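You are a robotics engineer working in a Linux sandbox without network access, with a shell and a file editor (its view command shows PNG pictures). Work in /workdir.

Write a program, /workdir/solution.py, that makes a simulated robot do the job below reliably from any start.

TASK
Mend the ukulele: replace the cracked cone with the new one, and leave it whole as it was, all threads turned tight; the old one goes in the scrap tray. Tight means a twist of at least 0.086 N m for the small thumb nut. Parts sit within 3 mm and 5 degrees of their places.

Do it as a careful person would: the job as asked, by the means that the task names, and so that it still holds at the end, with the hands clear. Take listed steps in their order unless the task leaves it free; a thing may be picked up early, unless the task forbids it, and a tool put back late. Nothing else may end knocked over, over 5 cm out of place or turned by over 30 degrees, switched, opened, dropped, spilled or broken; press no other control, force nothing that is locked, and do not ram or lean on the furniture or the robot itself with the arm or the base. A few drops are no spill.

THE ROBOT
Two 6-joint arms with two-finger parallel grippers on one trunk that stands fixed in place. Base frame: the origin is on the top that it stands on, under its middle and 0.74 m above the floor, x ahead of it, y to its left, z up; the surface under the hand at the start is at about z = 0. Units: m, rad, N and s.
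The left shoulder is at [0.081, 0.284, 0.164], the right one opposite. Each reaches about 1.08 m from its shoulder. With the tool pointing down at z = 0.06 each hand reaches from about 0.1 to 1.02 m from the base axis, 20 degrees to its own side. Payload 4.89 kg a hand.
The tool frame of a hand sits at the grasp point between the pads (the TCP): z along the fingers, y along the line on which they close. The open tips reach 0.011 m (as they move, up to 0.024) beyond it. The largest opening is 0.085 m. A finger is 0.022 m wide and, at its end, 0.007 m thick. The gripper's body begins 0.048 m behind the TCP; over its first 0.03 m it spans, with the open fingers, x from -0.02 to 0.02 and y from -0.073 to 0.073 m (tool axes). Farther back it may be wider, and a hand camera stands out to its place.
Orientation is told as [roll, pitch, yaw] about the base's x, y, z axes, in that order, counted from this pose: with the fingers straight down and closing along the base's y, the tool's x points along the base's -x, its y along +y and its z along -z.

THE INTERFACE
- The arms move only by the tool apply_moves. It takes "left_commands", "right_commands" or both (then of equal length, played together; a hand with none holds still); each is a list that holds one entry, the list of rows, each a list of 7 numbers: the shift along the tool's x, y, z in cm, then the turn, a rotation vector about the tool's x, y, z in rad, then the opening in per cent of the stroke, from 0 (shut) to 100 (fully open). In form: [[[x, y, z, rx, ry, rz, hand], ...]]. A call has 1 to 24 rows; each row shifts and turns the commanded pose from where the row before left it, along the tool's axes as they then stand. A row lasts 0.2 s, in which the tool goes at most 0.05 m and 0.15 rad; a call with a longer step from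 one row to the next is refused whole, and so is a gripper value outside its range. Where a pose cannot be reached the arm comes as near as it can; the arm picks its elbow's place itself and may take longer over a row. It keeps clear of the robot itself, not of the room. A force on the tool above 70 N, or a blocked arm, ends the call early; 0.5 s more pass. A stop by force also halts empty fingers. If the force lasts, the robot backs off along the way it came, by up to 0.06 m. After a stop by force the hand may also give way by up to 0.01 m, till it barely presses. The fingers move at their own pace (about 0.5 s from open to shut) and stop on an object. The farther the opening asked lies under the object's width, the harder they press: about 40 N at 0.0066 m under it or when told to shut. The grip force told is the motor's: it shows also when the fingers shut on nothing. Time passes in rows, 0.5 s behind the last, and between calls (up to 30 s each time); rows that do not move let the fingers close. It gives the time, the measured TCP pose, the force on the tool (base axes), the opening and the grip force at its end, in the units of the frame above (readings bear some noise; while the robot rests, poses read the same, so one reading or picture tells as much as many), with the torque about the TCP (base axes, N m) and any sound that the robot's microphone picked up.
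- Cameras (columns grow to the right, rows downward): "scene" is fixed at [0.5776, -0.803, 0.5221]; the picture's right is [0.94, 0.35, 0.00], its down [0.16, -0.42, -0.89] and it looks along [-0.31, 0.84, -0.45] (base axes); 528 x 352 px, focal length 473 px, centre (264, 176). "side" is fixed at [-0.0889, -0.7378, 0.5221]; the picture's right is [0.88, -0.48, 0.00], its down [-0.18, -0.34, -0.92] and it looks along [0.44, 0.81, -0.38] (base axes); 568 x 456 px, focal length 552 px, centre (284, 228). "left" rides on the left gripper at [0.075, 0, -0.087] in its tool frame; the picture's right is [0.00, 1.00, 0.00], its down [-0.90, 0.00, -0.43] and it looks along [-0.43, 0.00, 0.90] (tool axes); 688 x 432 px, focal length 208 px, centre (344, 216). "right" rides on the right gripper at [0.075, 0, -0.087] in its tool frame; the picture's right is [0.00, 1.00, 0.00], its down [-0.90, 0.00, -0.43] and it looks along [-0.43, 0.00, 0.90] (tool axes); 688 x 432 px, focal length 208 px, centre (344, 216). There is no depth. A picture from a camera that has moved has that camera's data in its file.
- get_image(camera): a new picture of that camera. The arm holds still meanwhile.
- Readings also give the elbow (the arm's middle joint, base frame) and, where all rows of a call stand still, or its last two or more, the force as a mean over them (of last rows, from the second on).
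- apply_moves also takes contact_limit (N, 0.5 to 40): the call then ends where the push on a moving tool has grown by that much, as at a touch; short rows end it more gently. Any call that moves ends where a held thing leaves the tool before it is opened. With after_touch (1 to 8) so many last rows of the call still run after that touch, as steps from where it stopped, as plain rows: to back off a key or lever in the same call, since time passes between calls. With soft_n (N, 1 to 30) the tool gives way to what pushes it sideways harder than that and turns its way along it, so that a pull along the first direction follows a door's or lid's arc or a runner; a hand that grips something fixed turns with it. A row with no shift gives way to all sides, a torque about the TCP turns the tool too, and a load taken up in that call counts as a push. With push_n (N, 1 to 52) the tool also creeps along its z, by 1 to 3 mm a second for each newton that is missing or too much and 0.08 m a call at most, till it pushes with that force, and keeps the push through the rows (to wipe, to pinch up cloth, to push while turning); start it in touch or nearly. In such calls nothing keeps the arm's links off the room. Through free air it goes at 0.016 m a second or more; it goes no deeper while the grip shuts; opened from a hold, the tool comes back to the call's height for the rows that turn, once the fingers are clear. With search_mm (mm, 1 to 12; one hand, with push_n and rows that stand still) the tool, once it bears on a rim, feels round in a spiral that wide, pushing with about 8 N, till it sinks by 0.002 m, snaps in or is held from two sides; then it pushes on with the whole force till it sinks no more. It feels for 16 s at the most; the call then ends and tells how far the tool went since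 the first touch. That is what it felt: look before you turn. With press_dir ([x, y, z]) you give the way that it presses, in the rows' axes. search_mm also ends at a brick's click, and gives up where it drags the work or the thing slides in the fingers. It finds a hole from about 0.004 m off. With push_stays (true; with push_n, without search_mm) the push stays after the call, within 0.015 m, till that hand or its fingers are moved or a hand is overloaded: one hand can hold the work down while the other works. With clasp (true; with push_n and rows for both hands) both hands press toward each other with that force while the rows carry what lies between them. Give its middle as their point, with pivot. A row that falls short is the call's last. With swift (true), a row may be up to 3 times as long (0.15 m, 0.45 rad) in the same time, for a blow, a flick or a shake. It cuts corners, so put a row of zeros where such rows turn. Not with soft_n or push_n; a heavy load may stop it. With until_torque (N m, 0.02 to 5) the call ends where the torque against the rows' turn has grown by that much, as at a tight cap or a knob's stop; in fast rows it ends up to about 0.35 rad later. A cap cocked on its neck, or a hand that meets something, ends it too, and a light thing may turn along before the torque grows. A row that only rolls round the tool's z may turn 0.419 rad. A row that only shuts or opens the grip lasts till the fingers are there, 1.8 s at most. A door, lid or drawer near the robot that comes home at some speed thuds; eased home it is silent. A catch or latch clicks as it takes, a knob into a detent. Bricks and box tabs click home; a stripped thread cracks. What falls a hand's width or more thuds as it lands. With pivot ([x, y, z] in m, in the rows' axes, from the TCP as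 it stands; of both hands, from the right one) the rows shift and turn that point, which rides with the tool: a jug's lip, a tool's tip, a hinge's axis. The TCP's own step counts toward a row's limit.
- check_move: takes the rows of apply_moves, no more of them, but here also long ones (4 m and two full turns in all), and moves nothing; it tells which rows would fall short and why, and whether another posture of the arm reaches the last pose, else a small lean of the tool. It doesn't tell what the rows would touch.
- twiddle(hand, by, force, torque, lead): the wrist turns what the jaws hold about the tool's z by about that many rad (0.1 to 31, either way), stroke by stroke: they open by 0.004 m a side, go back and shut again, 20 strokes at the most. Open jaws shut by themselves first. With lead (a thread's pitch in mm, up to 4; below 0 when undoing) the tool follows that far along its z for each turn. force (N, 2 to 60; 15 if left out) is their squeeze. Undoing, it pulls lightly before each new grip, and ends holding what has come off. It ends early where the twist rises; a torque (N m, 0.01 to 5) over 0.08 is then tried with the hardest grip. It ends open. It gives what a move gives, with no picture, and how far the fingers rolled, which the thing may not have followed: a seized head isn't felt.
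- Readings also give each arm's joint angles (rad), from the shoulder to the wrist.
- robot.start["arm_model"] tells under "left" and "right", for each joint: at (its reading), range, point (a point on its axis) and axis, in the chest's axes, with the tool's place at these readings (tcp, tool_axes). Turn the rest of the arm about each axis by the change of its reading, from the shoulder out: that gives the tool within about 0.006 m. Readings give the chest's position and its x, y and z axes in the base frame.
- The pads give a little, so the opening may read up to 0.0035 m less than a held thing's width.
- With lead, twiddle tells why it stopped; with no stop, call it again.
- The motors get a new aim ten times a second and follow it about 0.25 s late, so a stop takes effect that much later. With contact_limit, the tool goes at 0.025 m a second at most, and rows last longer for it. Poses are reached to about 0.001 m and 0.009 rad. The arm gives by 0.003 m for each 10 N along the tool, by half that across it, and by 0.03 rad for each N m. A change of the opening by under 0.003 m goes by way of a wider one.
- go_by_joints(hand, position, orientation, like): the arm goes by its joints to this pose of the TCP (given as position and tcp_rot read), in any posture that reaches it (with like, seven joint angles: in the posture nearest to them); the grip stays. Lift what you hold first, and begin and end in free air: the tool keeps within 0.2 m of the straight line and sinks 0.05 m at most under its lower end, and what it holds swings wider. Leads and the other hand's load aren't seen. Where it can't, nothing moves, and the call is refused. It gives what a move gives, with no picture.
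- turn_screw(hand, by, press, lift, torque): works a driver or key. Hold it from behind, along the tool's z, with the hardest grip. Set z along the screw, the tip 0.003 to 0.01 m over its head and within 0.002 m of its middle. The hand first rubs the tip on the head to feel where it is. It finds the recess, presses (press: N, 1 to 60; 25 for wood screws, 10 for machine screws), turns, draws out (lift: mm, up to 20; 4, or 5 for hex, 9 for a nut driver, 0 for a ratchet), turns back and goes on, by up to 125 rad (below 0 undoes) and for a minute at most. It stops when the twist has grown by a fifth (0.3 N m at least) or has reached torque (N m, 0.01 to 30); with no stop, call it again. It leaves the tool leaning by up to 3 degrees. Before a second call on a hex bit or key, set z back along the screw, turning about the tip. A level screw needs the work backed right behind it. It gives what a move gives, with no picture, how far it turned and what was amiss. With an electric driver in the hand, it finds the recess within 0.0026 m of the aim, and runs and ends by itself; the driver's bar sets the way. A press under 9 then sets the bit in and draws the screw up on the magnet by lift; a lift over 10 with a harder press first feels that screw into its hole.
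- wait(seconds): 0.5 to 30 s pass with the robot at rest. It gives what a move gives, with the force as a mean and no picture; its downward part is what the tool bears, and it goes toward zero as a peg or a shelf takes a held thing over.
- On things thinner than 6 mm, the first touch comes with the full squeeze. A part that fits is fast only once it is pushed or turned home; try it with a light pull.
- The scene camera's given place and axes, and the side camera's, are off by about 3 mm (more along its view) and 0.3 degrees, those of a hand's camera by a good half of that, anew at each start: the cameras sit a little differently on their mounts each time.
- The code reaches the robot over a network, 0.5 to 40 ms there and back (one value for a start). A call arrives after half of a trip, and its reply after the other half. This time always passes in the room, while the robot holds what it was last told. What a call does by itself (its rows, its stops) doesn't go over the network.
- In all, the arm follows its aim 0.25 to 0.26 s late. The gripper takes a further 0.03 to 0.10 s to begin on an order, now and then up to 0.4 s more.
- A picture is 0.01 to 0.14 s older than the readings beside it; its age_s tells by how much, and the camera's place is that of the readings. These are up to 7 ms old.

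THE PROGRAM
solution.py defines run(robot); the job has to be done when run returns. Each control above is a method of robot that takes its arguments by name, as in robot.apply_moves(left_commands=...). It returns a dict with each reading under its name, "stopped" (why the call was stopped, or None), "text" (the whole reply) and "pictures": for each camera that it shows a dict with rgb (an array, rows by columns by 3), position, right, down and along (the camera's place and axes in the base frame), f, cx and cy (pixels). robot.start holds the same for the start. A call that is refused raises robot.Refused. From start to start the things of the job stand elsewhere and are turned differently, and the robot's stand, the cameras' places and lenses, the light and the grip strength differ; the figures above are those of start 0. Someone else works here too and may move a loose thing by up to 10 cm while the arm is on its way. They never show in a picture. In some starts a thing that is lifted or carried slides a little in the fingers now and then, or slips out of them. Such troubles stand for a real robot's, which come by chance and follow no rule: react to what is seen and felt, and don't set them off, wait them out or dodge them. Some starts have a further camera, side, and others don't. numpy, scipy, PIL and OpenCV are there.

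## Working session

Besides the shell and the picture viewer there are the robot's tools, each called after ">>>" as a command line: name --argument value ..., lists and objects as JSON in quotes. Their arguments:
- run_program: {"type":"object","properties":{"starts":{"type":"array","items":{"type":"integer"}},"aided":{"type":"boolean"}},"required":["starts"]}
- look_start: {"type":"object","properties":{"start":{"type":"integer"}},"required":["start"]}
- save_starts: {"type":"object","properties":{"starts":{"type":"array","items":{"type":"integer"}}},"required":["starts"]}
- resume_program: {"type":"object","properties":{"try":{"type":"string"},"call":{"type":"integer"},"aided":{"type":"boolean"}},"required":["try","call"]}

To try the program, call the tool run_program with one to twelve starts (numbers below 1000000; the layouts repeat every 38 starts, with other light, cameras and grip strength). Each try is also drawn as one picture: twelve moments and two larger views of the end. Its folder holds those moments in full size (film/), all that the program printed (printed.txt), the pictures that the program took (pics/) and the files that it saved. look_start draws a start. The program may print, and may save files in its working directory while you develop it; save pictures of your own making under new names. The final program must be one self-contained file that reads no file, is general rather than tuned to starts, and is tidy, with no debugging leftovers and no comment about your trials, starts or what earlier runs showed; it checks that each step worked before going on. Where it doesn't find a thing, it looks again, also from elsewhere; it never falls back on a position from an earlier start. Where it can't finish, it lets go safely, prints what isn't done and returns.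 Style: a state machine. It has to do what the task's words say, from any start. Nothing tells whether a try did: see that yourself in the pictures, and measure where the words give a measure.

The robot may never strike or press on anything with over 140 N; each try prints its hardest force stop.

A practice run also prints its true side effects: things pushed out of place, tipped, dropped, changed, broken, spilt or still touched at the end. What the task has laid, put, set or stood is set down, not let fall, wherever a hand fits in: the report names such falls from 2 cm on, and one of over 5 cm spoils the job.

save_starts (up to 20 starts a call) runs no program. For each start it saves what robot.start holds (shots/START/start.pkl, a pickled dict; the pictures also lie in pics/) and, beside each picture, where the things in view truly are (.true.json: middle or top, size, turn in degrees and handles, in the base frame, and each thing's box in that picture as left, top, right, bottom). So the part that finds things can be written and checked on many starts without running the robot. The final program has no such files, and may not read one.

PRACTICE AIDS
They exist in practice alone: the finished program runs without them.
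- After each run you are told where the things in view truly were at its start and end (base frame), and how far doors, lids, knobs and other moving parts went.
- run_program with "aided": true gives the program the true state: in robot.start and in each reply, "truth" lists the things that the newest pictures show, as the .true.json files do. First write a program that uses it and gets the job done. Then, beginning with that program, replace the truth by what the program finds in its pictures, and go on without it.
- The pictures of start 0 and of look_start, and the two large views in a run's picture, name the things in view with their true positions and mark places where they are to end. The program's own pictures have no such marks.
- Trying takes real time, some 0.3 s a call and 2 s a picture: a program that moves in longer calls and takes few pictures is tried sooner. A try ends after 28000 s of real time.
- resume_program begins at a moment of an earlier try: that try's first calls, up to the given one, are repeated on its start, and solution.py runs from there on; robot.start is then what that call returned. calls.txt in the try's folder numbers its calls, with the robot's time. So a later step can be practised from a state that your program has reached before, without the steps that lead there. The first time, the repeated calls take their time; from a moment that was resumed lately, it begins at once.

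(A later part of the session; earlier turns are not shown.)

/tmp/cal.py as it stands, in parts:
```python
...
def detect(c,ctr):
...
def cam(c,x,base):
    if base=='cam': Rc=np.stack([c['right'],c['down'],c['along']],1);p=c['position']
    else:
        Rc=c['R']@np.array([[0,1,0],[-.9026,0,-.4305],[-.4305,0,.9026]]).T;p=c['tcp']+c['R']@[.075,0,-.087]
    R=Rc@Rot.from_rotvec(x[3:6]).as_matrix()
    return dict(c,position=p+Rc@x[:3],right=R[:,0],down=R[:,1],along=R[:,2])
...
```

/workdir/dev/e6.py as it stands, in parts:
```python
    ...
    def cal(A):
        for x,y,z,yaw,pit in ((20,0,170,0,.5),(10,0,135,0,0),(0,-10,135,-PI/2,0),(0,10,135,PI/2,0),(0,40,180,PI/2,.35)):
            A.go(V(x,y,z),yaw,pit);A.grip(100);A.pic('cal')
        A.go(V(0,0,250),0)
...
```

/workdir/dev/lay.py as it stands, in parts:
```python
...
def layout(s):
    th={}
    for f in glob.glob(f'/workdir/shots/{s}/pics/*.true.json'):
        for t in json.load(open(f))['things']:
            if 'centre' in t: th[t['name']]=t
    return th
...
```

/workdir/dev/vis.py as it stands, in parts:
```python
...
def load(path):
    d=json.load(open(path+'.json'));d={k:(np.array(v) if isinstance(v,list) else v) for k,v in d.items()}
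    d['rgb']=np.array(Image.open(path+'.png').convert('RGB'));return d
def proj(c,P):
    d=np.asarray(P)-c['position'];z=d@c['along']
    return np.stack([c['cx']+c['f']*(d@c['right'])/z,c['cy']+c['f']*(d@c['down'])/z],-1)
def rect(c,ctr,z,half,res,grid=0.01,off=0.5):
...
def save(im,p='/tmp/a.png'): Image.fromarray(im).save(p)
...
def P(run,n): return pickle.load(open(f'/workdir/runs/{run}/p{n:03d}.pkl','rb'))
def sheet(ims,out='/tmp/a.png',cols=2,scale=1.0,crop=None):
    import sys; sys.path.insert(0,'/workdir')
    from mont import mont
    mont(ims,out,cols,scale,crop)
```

View /tmp/a.png

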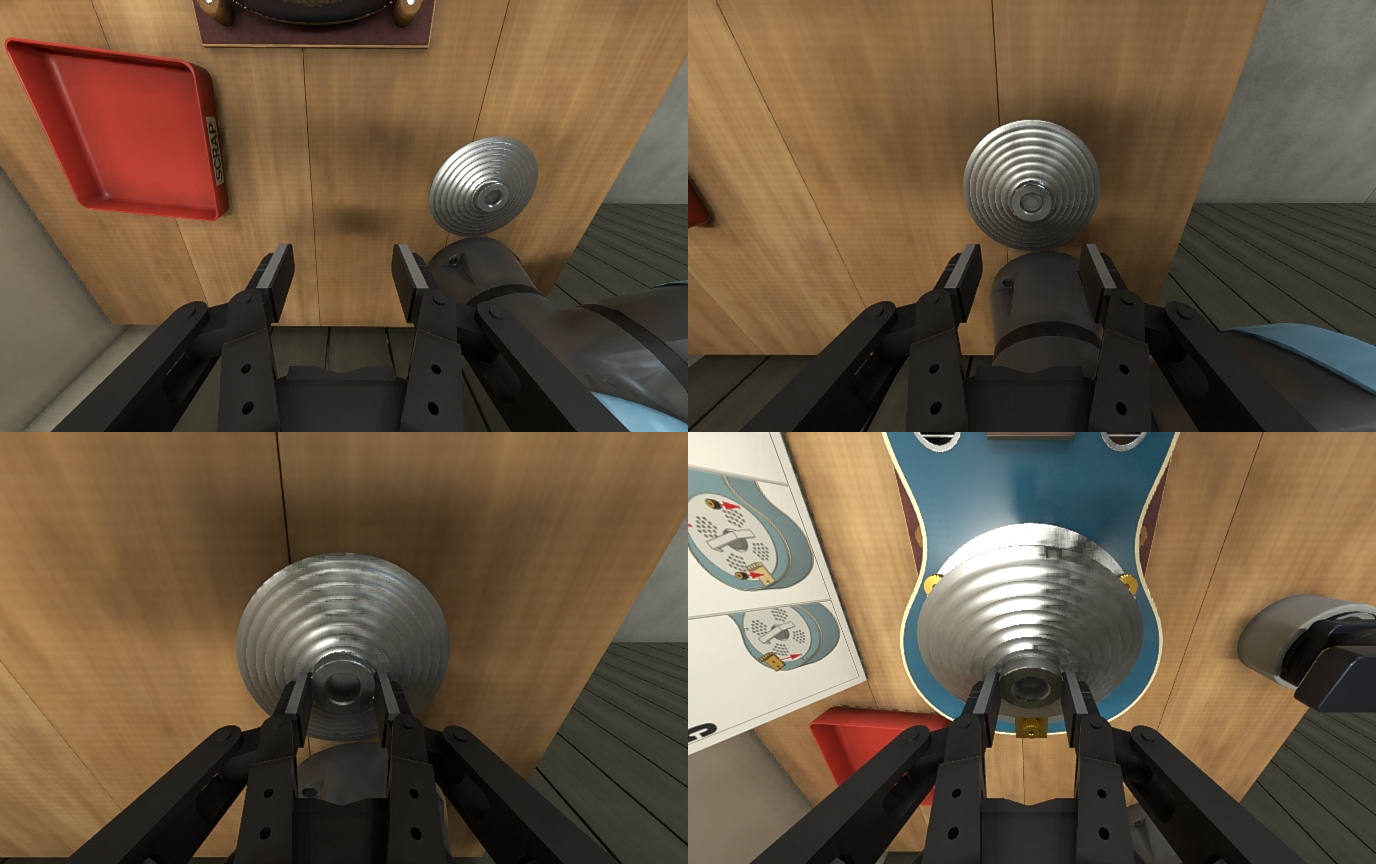

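```bash
cd /workdir; python -c "
import sys; sys.path.insert(0,'dev')
from vis import *
for n in range(1,42):
    p=P('006_start1',n); print(n,p['tag'],(p['tcp']*1000).round(0).tolist(),end=' | ')
sheet([P('006_start1',n)['rgb'] for n in (13,14,17,18,21,24,27,31,32,40)],cols=3,scale=1.0,crop=(114,0,574,330))
"
```

```text
1 over [378.0, 29.0, 170.0] | 2 over [357.0, 28.0, 140.0] | 3 nut [356.0, 116.0, 140.0] | 4 off [357.0, 114.0, 122.0] | 5 held [357.0, 115.0, 145.0] | 6 parked [357.0, -84.0, 140.0] | 7 nut [424.0, -23.0, 140.0] | 8 off [422.0, -20.0, 113.0] | 9 held [423.0, -22.0, 145.0] | 10 parked [404.0, -78.0, 140.0] | 11 nut [291.0, -22.0, 140.0] | 12 off [289.0, -20.0, 113.0] | 13 held [291.0, -22.0, 145.0] | 14 parked [309.0, -78.0, 141.0] | 15 tail [356.0, 115.0, 141.0] | 16 tail held [353.0, 101.0, 100.0] | 17 tail up [352.0, 101.0, 145.0] | 18 tail parked [415.0, -135.0, 140.0] | 19 plate [358.0, 31.0, 146.0] | 20 plate held [354.0, 32.0, 115.0] | 21 plate up [354.0, 32.0, 127.0] | 22 plate up [354.0, 32.0, 156.0] | 23 plate parked [163.0, -31.0, 135.0] | 24 plate parked [163.0, -31.0, 135.0] | 25 open [357.0, 30.0, 151.0] | 26 open [357.0, 28.0, 120.0] | 27 open [357.0, 70.0, 119.0] | 28 open [357.0, 30.0, 120.0] | 29 bisc held [357.0, 30.0, 104.0] | 30 bisc up [357.0, 30.0, 146.0] | 31 bisc parked [298.0, -120.0, 140.0] | 32 bisc parked [300.0, -80.0, 124.0] | 33 cone [356.0, 30.0, 152.0] | 34 cone [357.0, 30.0, 110.0] | 35 cone held [355.0, 31.0, 88.0] | 36 cone up [355.0, 30.0, 151.0] | 37 tray [481.0, 299.0, 161.0] | 38 in tray [479.0, 300.0, 160.0] | 39 well [356.0, 30.0, 152.0] | 40 well [358.0, 30.0, 120.0] | 41 well [358.0, 60.0, 119.0] | 
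```

View /tmp/a.png

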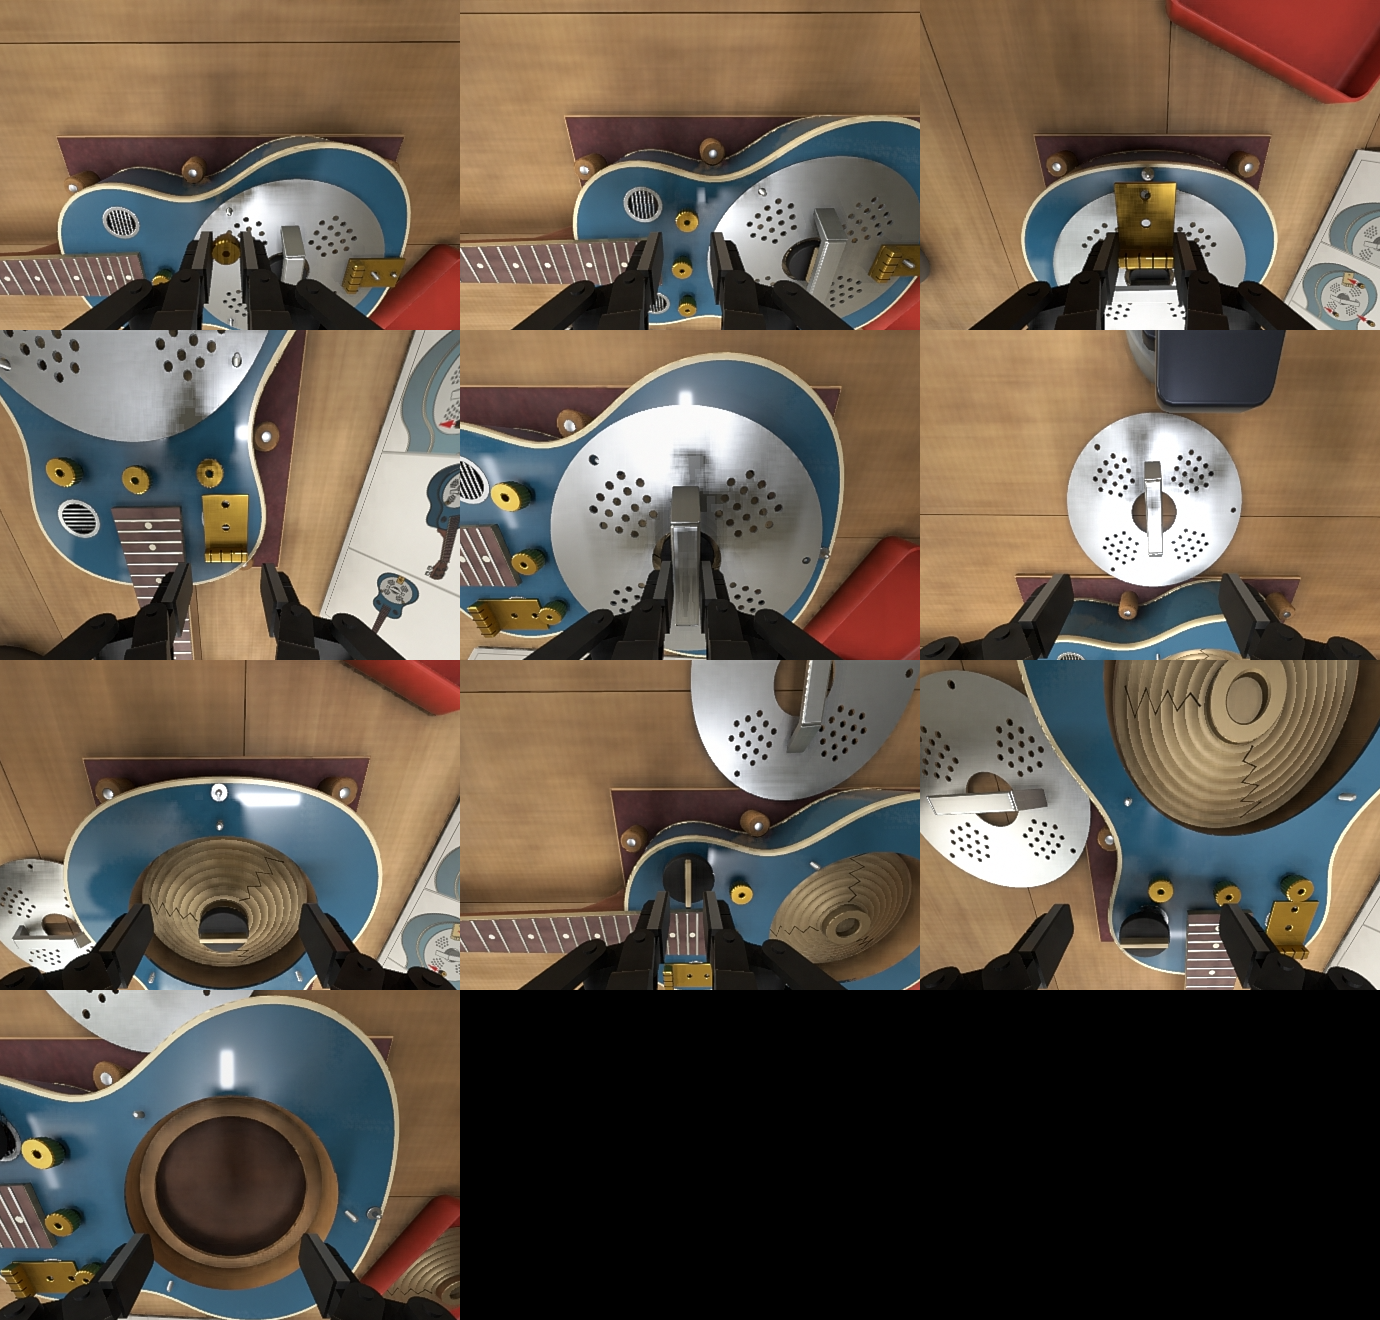

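```bash
mkdir -p /workdir/dev/src; cd /workdir; cat > dev/src/a_geom.py <<'EOF'
"""Mend the resonator ukulele: take it apart, scrap the cracked cone, fit the new one, rebuild it.

The job runs as a state machine (see Job). Everything is found with the hand cameras by fitting
the outlines of the known shapes to the pictures. A hand's frame has its origin at the TCP and its
z pointing from the fingers to the wrist; a thing's frame has its origin under its middle and z up.
"""
import math

import cv2
import numpy as np
from scipy.optimize import least_squares
from scipy.spatial.transform import Rotation

PI = math.pi
MM = 0.001
TOOL_AXES = np.array([-1.0, 1.0, -1.0])     # hand axes to tool axes, and back


# ---------------------------------------------------------------- frames

def frame(x=0.0, y=0.0, z=0.0, yaw=0.0, pitch=0.0, roll=0.0):
    """The 4 x 4 pose with this place and these angles."""
    pose = np.eye(4)
    pose[:3, :3] = Rotation.from_euler("xyz", [roll, pitch, yaw]).as_matrix()
    pose[:3, 3] = x, y, z
    return pose


def frame_mm(x=0.0, y=0.0, z=0.0, yaw=0.0):
    return frame(x * MM, y * MM, z * MM, yaw)


def place_of(pose):
    return pose[:3, 3]


def angles_of(pose):
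    """Yaw, pitch and roll."""
    return Rotation.from_matrix(pose[:3, :3]).as_euler("xyz")[::-1]


def tilt_of(pose):
    return math.acos(min(1.0, max(-1.0, pose[2, 2])))


def raised(pose, height):
    return frame(z=height) @ pose


def apply(pose, points):
    return points @ pose[:3, :3].T + pose[:3, 3]


def wrap(angle, period=2 * PI):
    return (angle + period / 2) % period - period / 2


def unit(vectors):
    return vectors / (np.linalg.norm(vectors, axis=-1, keepdims=True) + 1e-12)


def apart(first, second):
    """The level distance between two poses."""
    return float(np.linalg.norm(place_of(first)[:2] - place_of(second)[:2]))


inverse = np.linalg.inv
EOF
cat > /tmp/geo.py <<'EOF'
import sys; sys.path.insert(0,'/workdir/dev'); sys.path.insert(0,'/tmp')
from vis import *
import cal, lay
from scipy.optimize import least_squares
from scipy.spatial.transform import Rotation as Rot
def holes(r=(40,50,60,69),pitch=9.6):
    return np.array([(R*np.cos(a),R*np.sin(a)) for R,n in zip(r,(3,4,5,4)) for q in range(4) for k in range(n) for a in [(q+.5)*np.pi/2+(k-(n-1)/2)*pitch/R]])/1000
cal.H=holes()
D=[]
for s in (3,13,19,22,24,25,26,27,29,37):
    ctr=lay.layout(s)['cover plate']['centre'][:2]
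    for ns in (range(2,7),range(9,14)):
        cs=[P(f'008_start{s}',n) for n in ns];ds=[cal.detect(c,ctr) for c in cs]
        def f(x,H=cal.H,cs=cs,ds=ds,ctr=ctr):
            R=Rot.from_rotvec([0,0,x[9]]).as_matrix();W=np.c_[H,np.zeros(64)]@R.T+x[6:9]+[*ctr,.075]
            return np.concatenate([(proj(cal.cam(c,x,'tcp'),W[[k for k,_,_ in d]])-[u for _,u,_ in d]).ravel() for c,d in zip(cs,ds) if d]+[x[:3]/.02,x[3:6]/.03,[(x[8])/1e-5]])
        r=least_squares(f,np.zeros(10),x_scale=1e-3,loss='soft_l1',f_scale=.3)
        print(s,cs[0]['side'],[len(d) for d in ds],'rms',r.fun[:-7].std().round(3),(r.x*1000).round(2).tolist(),round(cs[0]['f'],1))
        D.append((s,ctr,cs,ds,f,r.x))
def g(y):
    H=holes(y[:4],y[4]);return np.concatenate([d[4](y[5+10*i:15+10*i]/1000,H) for i,d in enumerate(D)])
r=least_squares(g,np.r_[40,50,60,69,9.6,np.concatenate([d[5]*1000 for d in D])],loss='soft_l1',f_scale=.3,max_nfev=6)
print(r.x[:5],r.fun.std())
X=r.x[5:].reshape(-1,10);print(X[:,6:].round(2).T)
pickle.dump([(d[0],d[1],d[2],x/1000) for d,x in zip(D,X)],open('/tmp/cals.pkl','wb'))
EOF
time python /tmp/geo.py
```

```text
3 left [62, 61, 59, 60, 62] rms 0.188 [-0.44, -0.29, -0.41, -2.86, 3.63, 1.73, -0.06, -0.02, 0.0, -2.07] 207.7
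3 right [54, 12, 16, 25, 26] rms 0.172 [0.95, -2.95, 1.3, -3.3, -1.64, -3.62, 0.1, 0.04, -0.0, 3.02] 207.7
13 left [57, 62, 61, 56, 62] rms 0.199 [2.5, 1.79, -0.35, 4.2, -0.51, -3.8, -0.05, 0.0, -0.0, 4.89] 207.7
13 right [30, 15, 20, 39, 21] rms 0.197 [0.86, 0.96, 2.15, -2.43, 2.01, 1.46, 0.02, -0.08, -0.0, -3.2] 207.7
19 left [59, 61, 55, 56, 60] rms 0.19 [-1.5, 0.01, 0.18, -2.06, 5.62, 0.76, -0.05, 0.03, -0.0, 0.25] 207.7
19 right [58, 29, 31, 18, 12] rms 0.141 [2.03, 0.0, 0.92, 2.35, 0.87, 7.23, -0.03, -0.05, -0.0, -6.61] 207.7
22 left [58, 16, 36, 60, 61] rms 0.128 [0.84, -0.63, 0.1, -2.97, 1.76, 4.48, -0.03, -0.12, -0.0, -2.84] 207.7
22 right [36, 6, 5, 4, 35] rms 0.213 [-1.14, 1.08, -4.84, 3.05, -0.8, -5.58, -0.1, 0.05, 0.0, 3.01] 207.7
24 left [53, 56, 53, 50, 62] rms 0.209 [0.57, 1.9, -0.6, -2.74, 2.94, -2.15, 0.05, 0.14, -0.0, 1.76] 207.7
24 right [20, 12, 14, 23, 21] rms 0.198 [0.24, 0.54, 2.92, -0.72, -4.55, -6.45, 0.06, 0.02, 0.0, 2.29] 207.7
25 left [35, 17, 10, 7, 16] rms 0.13 [-2.57, -0.77, -2.3, -0.69, -4.08, -1.18, 0.05, -0.07, 0.0, -1.2] 207.7
25 right [34, 16, 14, 29, 1] rms 0.111 [1.45, -0.29, 1.4, -1.08, -3.78, 3.09, 0.09, -0.09, 0.0, -3.76] 207.7
26 left [59, 62, 58, 61, 64] rms 0.204 [-0.05, 0.38, -0.74, -1.27, 5.65, 4.39, -0.12, 0.0, -0.0, -3.44] 207.7
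26 right [16, 11, 5, 18, 16] rms 0.187 [1.63, 1.91, 2.01, 5.16, -2.4, 15.71, 0.07, -0.12, -0.0, -10.39] 207.7
27 left [61, 45, 45, 36, 59] rms 0.189 [0.87, -1.85, 2.16, 0.46, 1.64, -3.89, 0.0, 0.05, -0.0, 4.17] 207.7
27 right [61, 46, 59, 55, 62] rms 0.167 [-1.18, -1.78, -0.36, 5.02, 0.8, -4.87, -0.04, -0.01, -0.0, 6.49] 207.7
29 left [58, 57, 57, 57, 61] rms 0.171 [0.15, -0.14, -0.42, -0.45, 0.14, 7.4, -0.09, 0.07, 0.0, -8.31] 207.7
29 right [59, 29, 61, 52, 61] rms 0.166 [-0.04, 1.3, 1.04, 2.52, 1.05, 1.1, 0.01, -0.02, -0.0, -2.0] 207.7
37 left [40, 27, 24, 25, 47] rms 0.172 [-0.15, -0.41, -2.58, 1.4, -1.17, -1.16, 0.07, -0.09, -0.0, 0.72] 207.7
37 right [44, 14, 23, 21, 19] rms 0.145 [0.5, 0.93, -2.63, -0.59, 2.0, -1.82, -0.05, -0.05, 0.0, 2.27] 207.7
[40.03033051 50.04558984 60.05457228 69.05768237  9.61307119] 0.17799210717805644
[[-6.000e-02  1.000e-01 -4.000e-02  2.000e-02 -5.000e-02 -3.000e-02
  -3.000e-02 -9.000e-02  5.000e-02  7.000e-02  5.000e-02  9.000e-02
  -1.200e-01  7.000e-02  1.000e-02 -4.000e-02 -9.000e-02  2.000e-02
   8.000e-02 -4.000e-02]
 [-2.000e-02  4.000e-02 -0.000e+00 -8.000e-02  3.000e-02 -5.000e-02
  -1.200e-01  4.000e-02  1.400e-01  2.000e-02 -7.000e-02 -9.000e-02
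   0.000e+00 -1.200e-01  4.000e-02 -1.000e-02  7.000e-02 -3.000e-02
  -9.000e-02 -6.000e-02]
 [ 0.000e+00 -0.000e+00 -0.000e+00 -0.000e+00 -0.000e+00 -0.000e+00
  -0.000e+00 -0.000e+00 -0.000e+00  0.000e+00  0.000e+00 -0.000e+00
  -0.000e+00 -0.000e+00 -0.000e+00 -0.000e+00  0.000e+00 -0.000e+00
  -0.000e+00 -0.000e+00]
 [-2.090e+00  3.160e+00  4.840e+00 -3.160e+00  1.900e-01 -6.520e+00
  -2.900e+00  2.950e+00  1.690e+00  2.430e+00 -1.280e+00 -3.670e+00
  -3.470e+00 -1.036e+01  4.190e+00  6.430e+00 -8.340e+00 -2.000e+00
   8.000e-01  2.190e+00]]
real	0m11.257s
user	0m11.533s
sys	0m1.031s
```

```bash
cd /workdir; cat > /tmp/geo2.py <<'EOF'
import sys; sys.path.insert(0,'/workdir/dev'); sys.path.insert(0,'/tmp')
from vis import *
import cal, lay
from scipy.optimize import least_squares
from scipy.spatial.transform import Rotation as Rot
def holes(r=(40,50,60,69),pitch=9.6):
    return np.array([(R*np.cos(a),R*np.sin(a)) for R,n in zip(r,(3,4,5,4)) for q in range(4) for k in range(n) for a in [(q+.5)*np.pi/2+(k-(n-1)/2)*pitch/R]])/1000
cal.H=H=holes()
out=[];ims=[]
for s,ctr,cs,x in pickle.load(open('/tmp/cals.pkl','rb')):
    ds=[cal.detect(c,ctr) for c in cs]
    W=np.c_[H,np.zeros(64)]+[*ctr,.075]
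    f=lambda x:np.concatenate([(proj(cal.cam(c,x,'tcp'),W[[k for k,_,_ in d]])-[u for _,u,_ in d]).ravel() for c,d in zip(cs,ds) if d])
    r=least_squares(f,np.zeros(6),x_scale=1e-3,loss='soft_l1',f_scale=.3)
    out.append((s,ctr,cs,r.x))
    for c in cs:
        ims.append(rect(cal.cam(c,r.x,'tcp'),(ctr[0],ctr[1]-.05),.073,(.13,.175),.00025,0))
pickle.dump(out,open('/tmp/cals0.pkl','wb'))
ims=np.array(ims)
# per view median
med=[np.median(ims[k::5],0).astype(np.uint8) for k in range(5)]
np.save('/tmp/med.npy',np.array(med))
sheet([med[k] for k in (0,1,3,4)],scale=.5)
EOF
time python /tmp/geo2.py
```

```text
real	0m17.062s
user	0m16.664s
sys	0m2.662s
```

View /tmp/a.png

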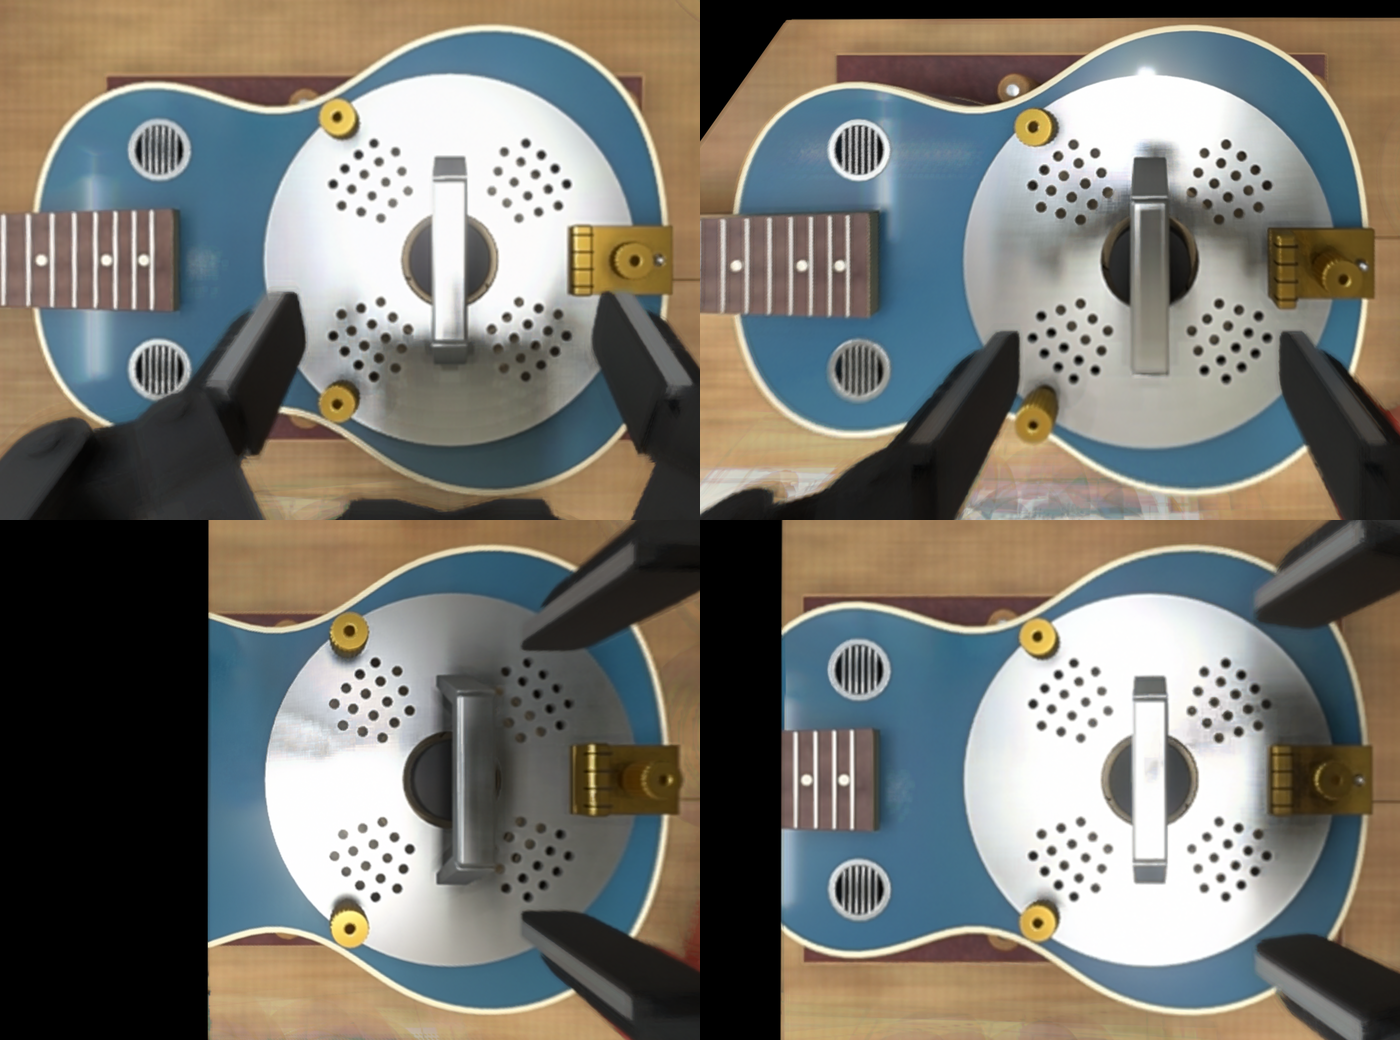

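```bash
cd /workdir; cat > /tmp/col.py <<'EOF'
import sys; sys.path.insert(0,'/workdir/dev'); sys.path.insert(0,'/tmp')
from vis import *
import cal, lay
def S(c,pts):
    uv=proj(c,np.array(pts,float))-.5;uv=uv[(uv[:,0]>0)&(uv[:,0]<687)&(uv[:,1]>0)&(uv[:,1]<431)]
    return c['rgb'][np.round(uv[:,1]).astype(int),np.round(uv[:,0]).astype(int)].astype(float)
def disc(x,y,z,r0,r1,n=300,z1=None):
    a=np.random.rand(n)*6.28;u=np.random.rand(n);r=r0+(r1-r0)*u;return np.c_[x+r*np.cos(a),y+r*np.sin(a),z+(0 if z1 is None else (z1-z))*u+0*a]
def st(name,v):
    if len(v)<5: return ''
    m=v.max(1)+12;sat=(v.max(1)-v.min(1))/m;gb=(v[:,1]-v[:,2])/m;rg=(v[:,0]-v[:,1])/m
    q=lambda a:'%3d/%3d'%tuple(np.percentile(a*100,[10,90]))
    return f"{name} {np.median(v,0).astype(int).tolist()} rg{q(rg)} gb{q(gb)};"
for s,ctr,cs,x in pickle.load(open('/tmp/cals0.pkl','rb')):
    c=cal.cam(cs[0],x,'tcp');o=f"{s:2d}{c['side'][0]} "
    o+=st('blue',S(c,disc(ctr[0],ctr[1]-.115,.073,0,.018)))+st('wood',S(c,disc(ctr[0]-.13,ctr[1]+.16,0,0,.03)))+st('brass',S(c,disc(ctr[0],ctr[1]+.084,.078,0,.015)))
    if c['side']=='right':
        c=cal.cam(P(f'008_start{s}',15),x,'tcp');k=lay.layout(s)['new cone']['centre'];o+=st('cone',S(c,disc(k[0],k[1],.008,.055,.07,z1=.002)))
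    print(o)
for s in (0,1,14):
    k=lay.layout(s)['cover plate']['centre'];c=P(f'006_start{s}',33);o=st('old',S(c,disc(k[0],k[1],.06,.03,.06,z1=.05)))
    c=P(f'006_start{s}',39);o+=st('well',S(c,disc(k[0],k[1],.045,.062,.07)))+st('wood',S(c,disc(k[0]-.13,k[1]+.16,0,0,.03)))
    c=P(f'006_start{s}',25);o+=st('bisc',S(c,disc(k[0],k[1],.078,.008,.018)))
    print(s,o)
EOF
python /tmp/col.py; python -c "
import sys; sys.path.insert(0,'dev')
from vis import *
c=lambda r,n,b:np.array(Image.fromarray(P(r,n)['rgb']).crop(b).resize((460,345),Image.LANCZOS))
sheet([c('006_start0',13,(304,218,384,278)),c('006_start14',9,(304,218,384,278)),c('006_start0',17,(264,170,424,290)),c('006_start0',30,(284,200,404,290)),c('006_start14',28,(264,160,424,280)),c('006_start14',36,(164,60,524,330))],cols=3)
"
```

```text
 3l blue [88, 138, 161] rg-29/-22 gb-13/-10;wood [172, 136, 89] rg 18/ 20 gb 24/ 26;brass [156, 125, 49] rg 17/ 22 gb 42/ 47;
 3r blue [67, 95, 106] rg-24/-16 gb-10/ -5;wood [162, 124, 78] rg 21/ 22 gb 25/ 26;brass [164, 129, 48] rg 18/ 25 gb 41/ 51;cone [75, 73, 65] rg -1/  5 gb  3/ 13;
13l blue [89, 142, 170] rg-30/-22 gb-16/-11;wood [186, 148, 100] rg 18/ 20 gb 23/ 24;brass [169, 138, 59] rg 16/ 21 gb 39/ 46;
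13r blue [60, 95, 119] rg-27/-18 gb-19/-12;wood [154, 125, 87] rg 16/ 18 gb 21/ 23;brass [154, 128, 56] rg 14/ 25 gb 39/ 48;cone [77, 79, 76] rg -3/  1 gb -1/  7;
19l blue [68, 115, 139] rg-31/-29 gb-16/-15;wood [157, 121, 81] rg 20/ 22 gb 22/ 24;brass [146, 115, 45] rg 18/ 25 gb 38/ 50;
19r blue [64, 101, 122] rg-28/-26 gb-16/-14;wood [200, 150, 101] rg 22/ 23 gb 22/ 24;brass [206, 158, 65] rg 20/ 27 gb 37/ 48;cone [104, 98, 92] rg  0/  9 gb  0/  9;
22l blue [79, 120, 142] rg-28/-21 gb-15/-11;wood [145, 109, 72] rg 21/ 23 gb 22/ 24;brass [146, 112, 45] rg 18/ 26 gb 38/ 49;
22r blue [63, 85, 96] rg-21/-14 gb-10/ -6;wood [157, 114, 73] rg 24/ 25 gb 23/ 25;brass [160, 120, 45] rg 21/ 27 gb 40/ 47;cone [112, 106, 98] rg -1/  7 gb  0/  9;
24l blue [102, 161, 194] rg-29/-24 gb-16/-14;wood [207, 161, 110] rg 20/ 21 gb 22/ 23;brass [176, 139, 61] rg 18/ 22 gb 40/ 44;
24r blue [68, 103, 121] rg-26/-19 gb-14/-10;wood [184, 143, 95] rg 20/ 21 gb 24/ 25;brass [184, 147, 62] rg 17/ 22 gb 40/ 47;cone [82, 80, 71] rg  0/  8 gb  3/ 17;
25l blue [90, 142, 175] rg-28/-23 gb-18/-15;wood [184, 146, 102] rg 18/ 20 gb 21/ 22;brass [158, 126, 52] rg 16/ 22 gb 37/ 50;
25r blue [69, 108, 135] rg-27/-19 gb-19/-12;wood [164, 138, 99] rg 13/ 14 gb 21/ 23;brass [166, 143, 62] rg 11/ 21 gb 39/ 52;cone [105, 109, 102] rg -7/ -1 gb -1/ 13;
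26l blue [59, 102, 128] rg-31/-28 gb-19/-17;wood [141, 109, 75] rg 19/ 21 gb 21/ 23;brass [134, 105, 43] rg 18/ 22 gb 40/ 47;
26r blue [44, 71, 84] rg-29/-27 gb-14/-12;wood [141, 108, 70] rg 20/ 22 gb 23/ 25;brass [145, 114, 43] rg 18/ 28 gb 40/ 52;cone [97, 94, 86] rg  0/  5 gb  3/ 11;
27l blue [91, 136, 164] rg-27/-19 gb-17/-12;wood [183, 138, 95] rg 22/ 23 gb 21/ 22;brass [164, 125, 53] rg 20/ 23 gb 38/ 43;
27r blue [62, 94, 116] rg-25/-20 gb-18/-14;wood [153, 122, 85] rg 17/ 19 gb 21/ 23;brass [145, 117, 49] rg 15/ 19 gb 40/ 46;cone [100, 98, 93] rg -4/  4 gb -2/  6;
29l blue [89, 137, 157] rg-29/-24 gb-11/ -9;wood [179, 136, 87] rg 21/ 22 gb 24/ 26;brass [161, 124, 48] rg 19/ 26 gb 40/ 50;
29r blue [71, 102, 116] rg-26/-17 gb-11/ -5;wood [178, 137, 86] rg 20/ 22 gb 25/ 27;brass [174, 137, 52] rg 18/ 23 gb 41/ 49;cone [113, 108, 97] rg -1/  6 gb  1/ 12;
37l blue [72, 121, 158] rg-30/-25 gb-22/-19;wood [144, 118, 86] rg 16/ 17 gb 19/ 21;brass [130, 107, 47] rg 14/ 18 gb 39/ 47;
37r blue [66, 101, 130] rg-25/-22 gb-20/-17;wood [145, 119, 88] rg 16/ 17 gb 18/ 20;brass [145, 120, 54] rg 13/ 23 gb 36/ 52;cone [107, 110, 106] rg -5/  2 gb -4/ 12;
0 old [130, 109, 80] rg 11/ 19 gb 15/ 22;well [147, 112, 82] rg 18/ 26 gb 15/ 19;wood [178, 138, 99] rg 20/ 21 gb 19/ 21;bisc [56, 55, 55] rg  1/ 10 gb -3/ 13;
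1 old [105, 86, 60] rg 12/ 20 gb 19/ 26;well [77, 58, 39] rg 19/ 25 gb 10/ 22;wood [138, 105, 71] rg 21/ 22 gb 22/ 23;bisc [49, 47, 44] rg  0/ 11 gb  0/ 18;
14 old [98, 78, 55] rg 13/ 22 gb 18/ 27;well [82, 59, 40] rg 20/ 28 gb 12/ 23;wood [140, 104, 68] rg 22/ 24 gb 23/ 24;bisc [41, 38, 34] rg  3/ 15 gb  2/ 20;
```

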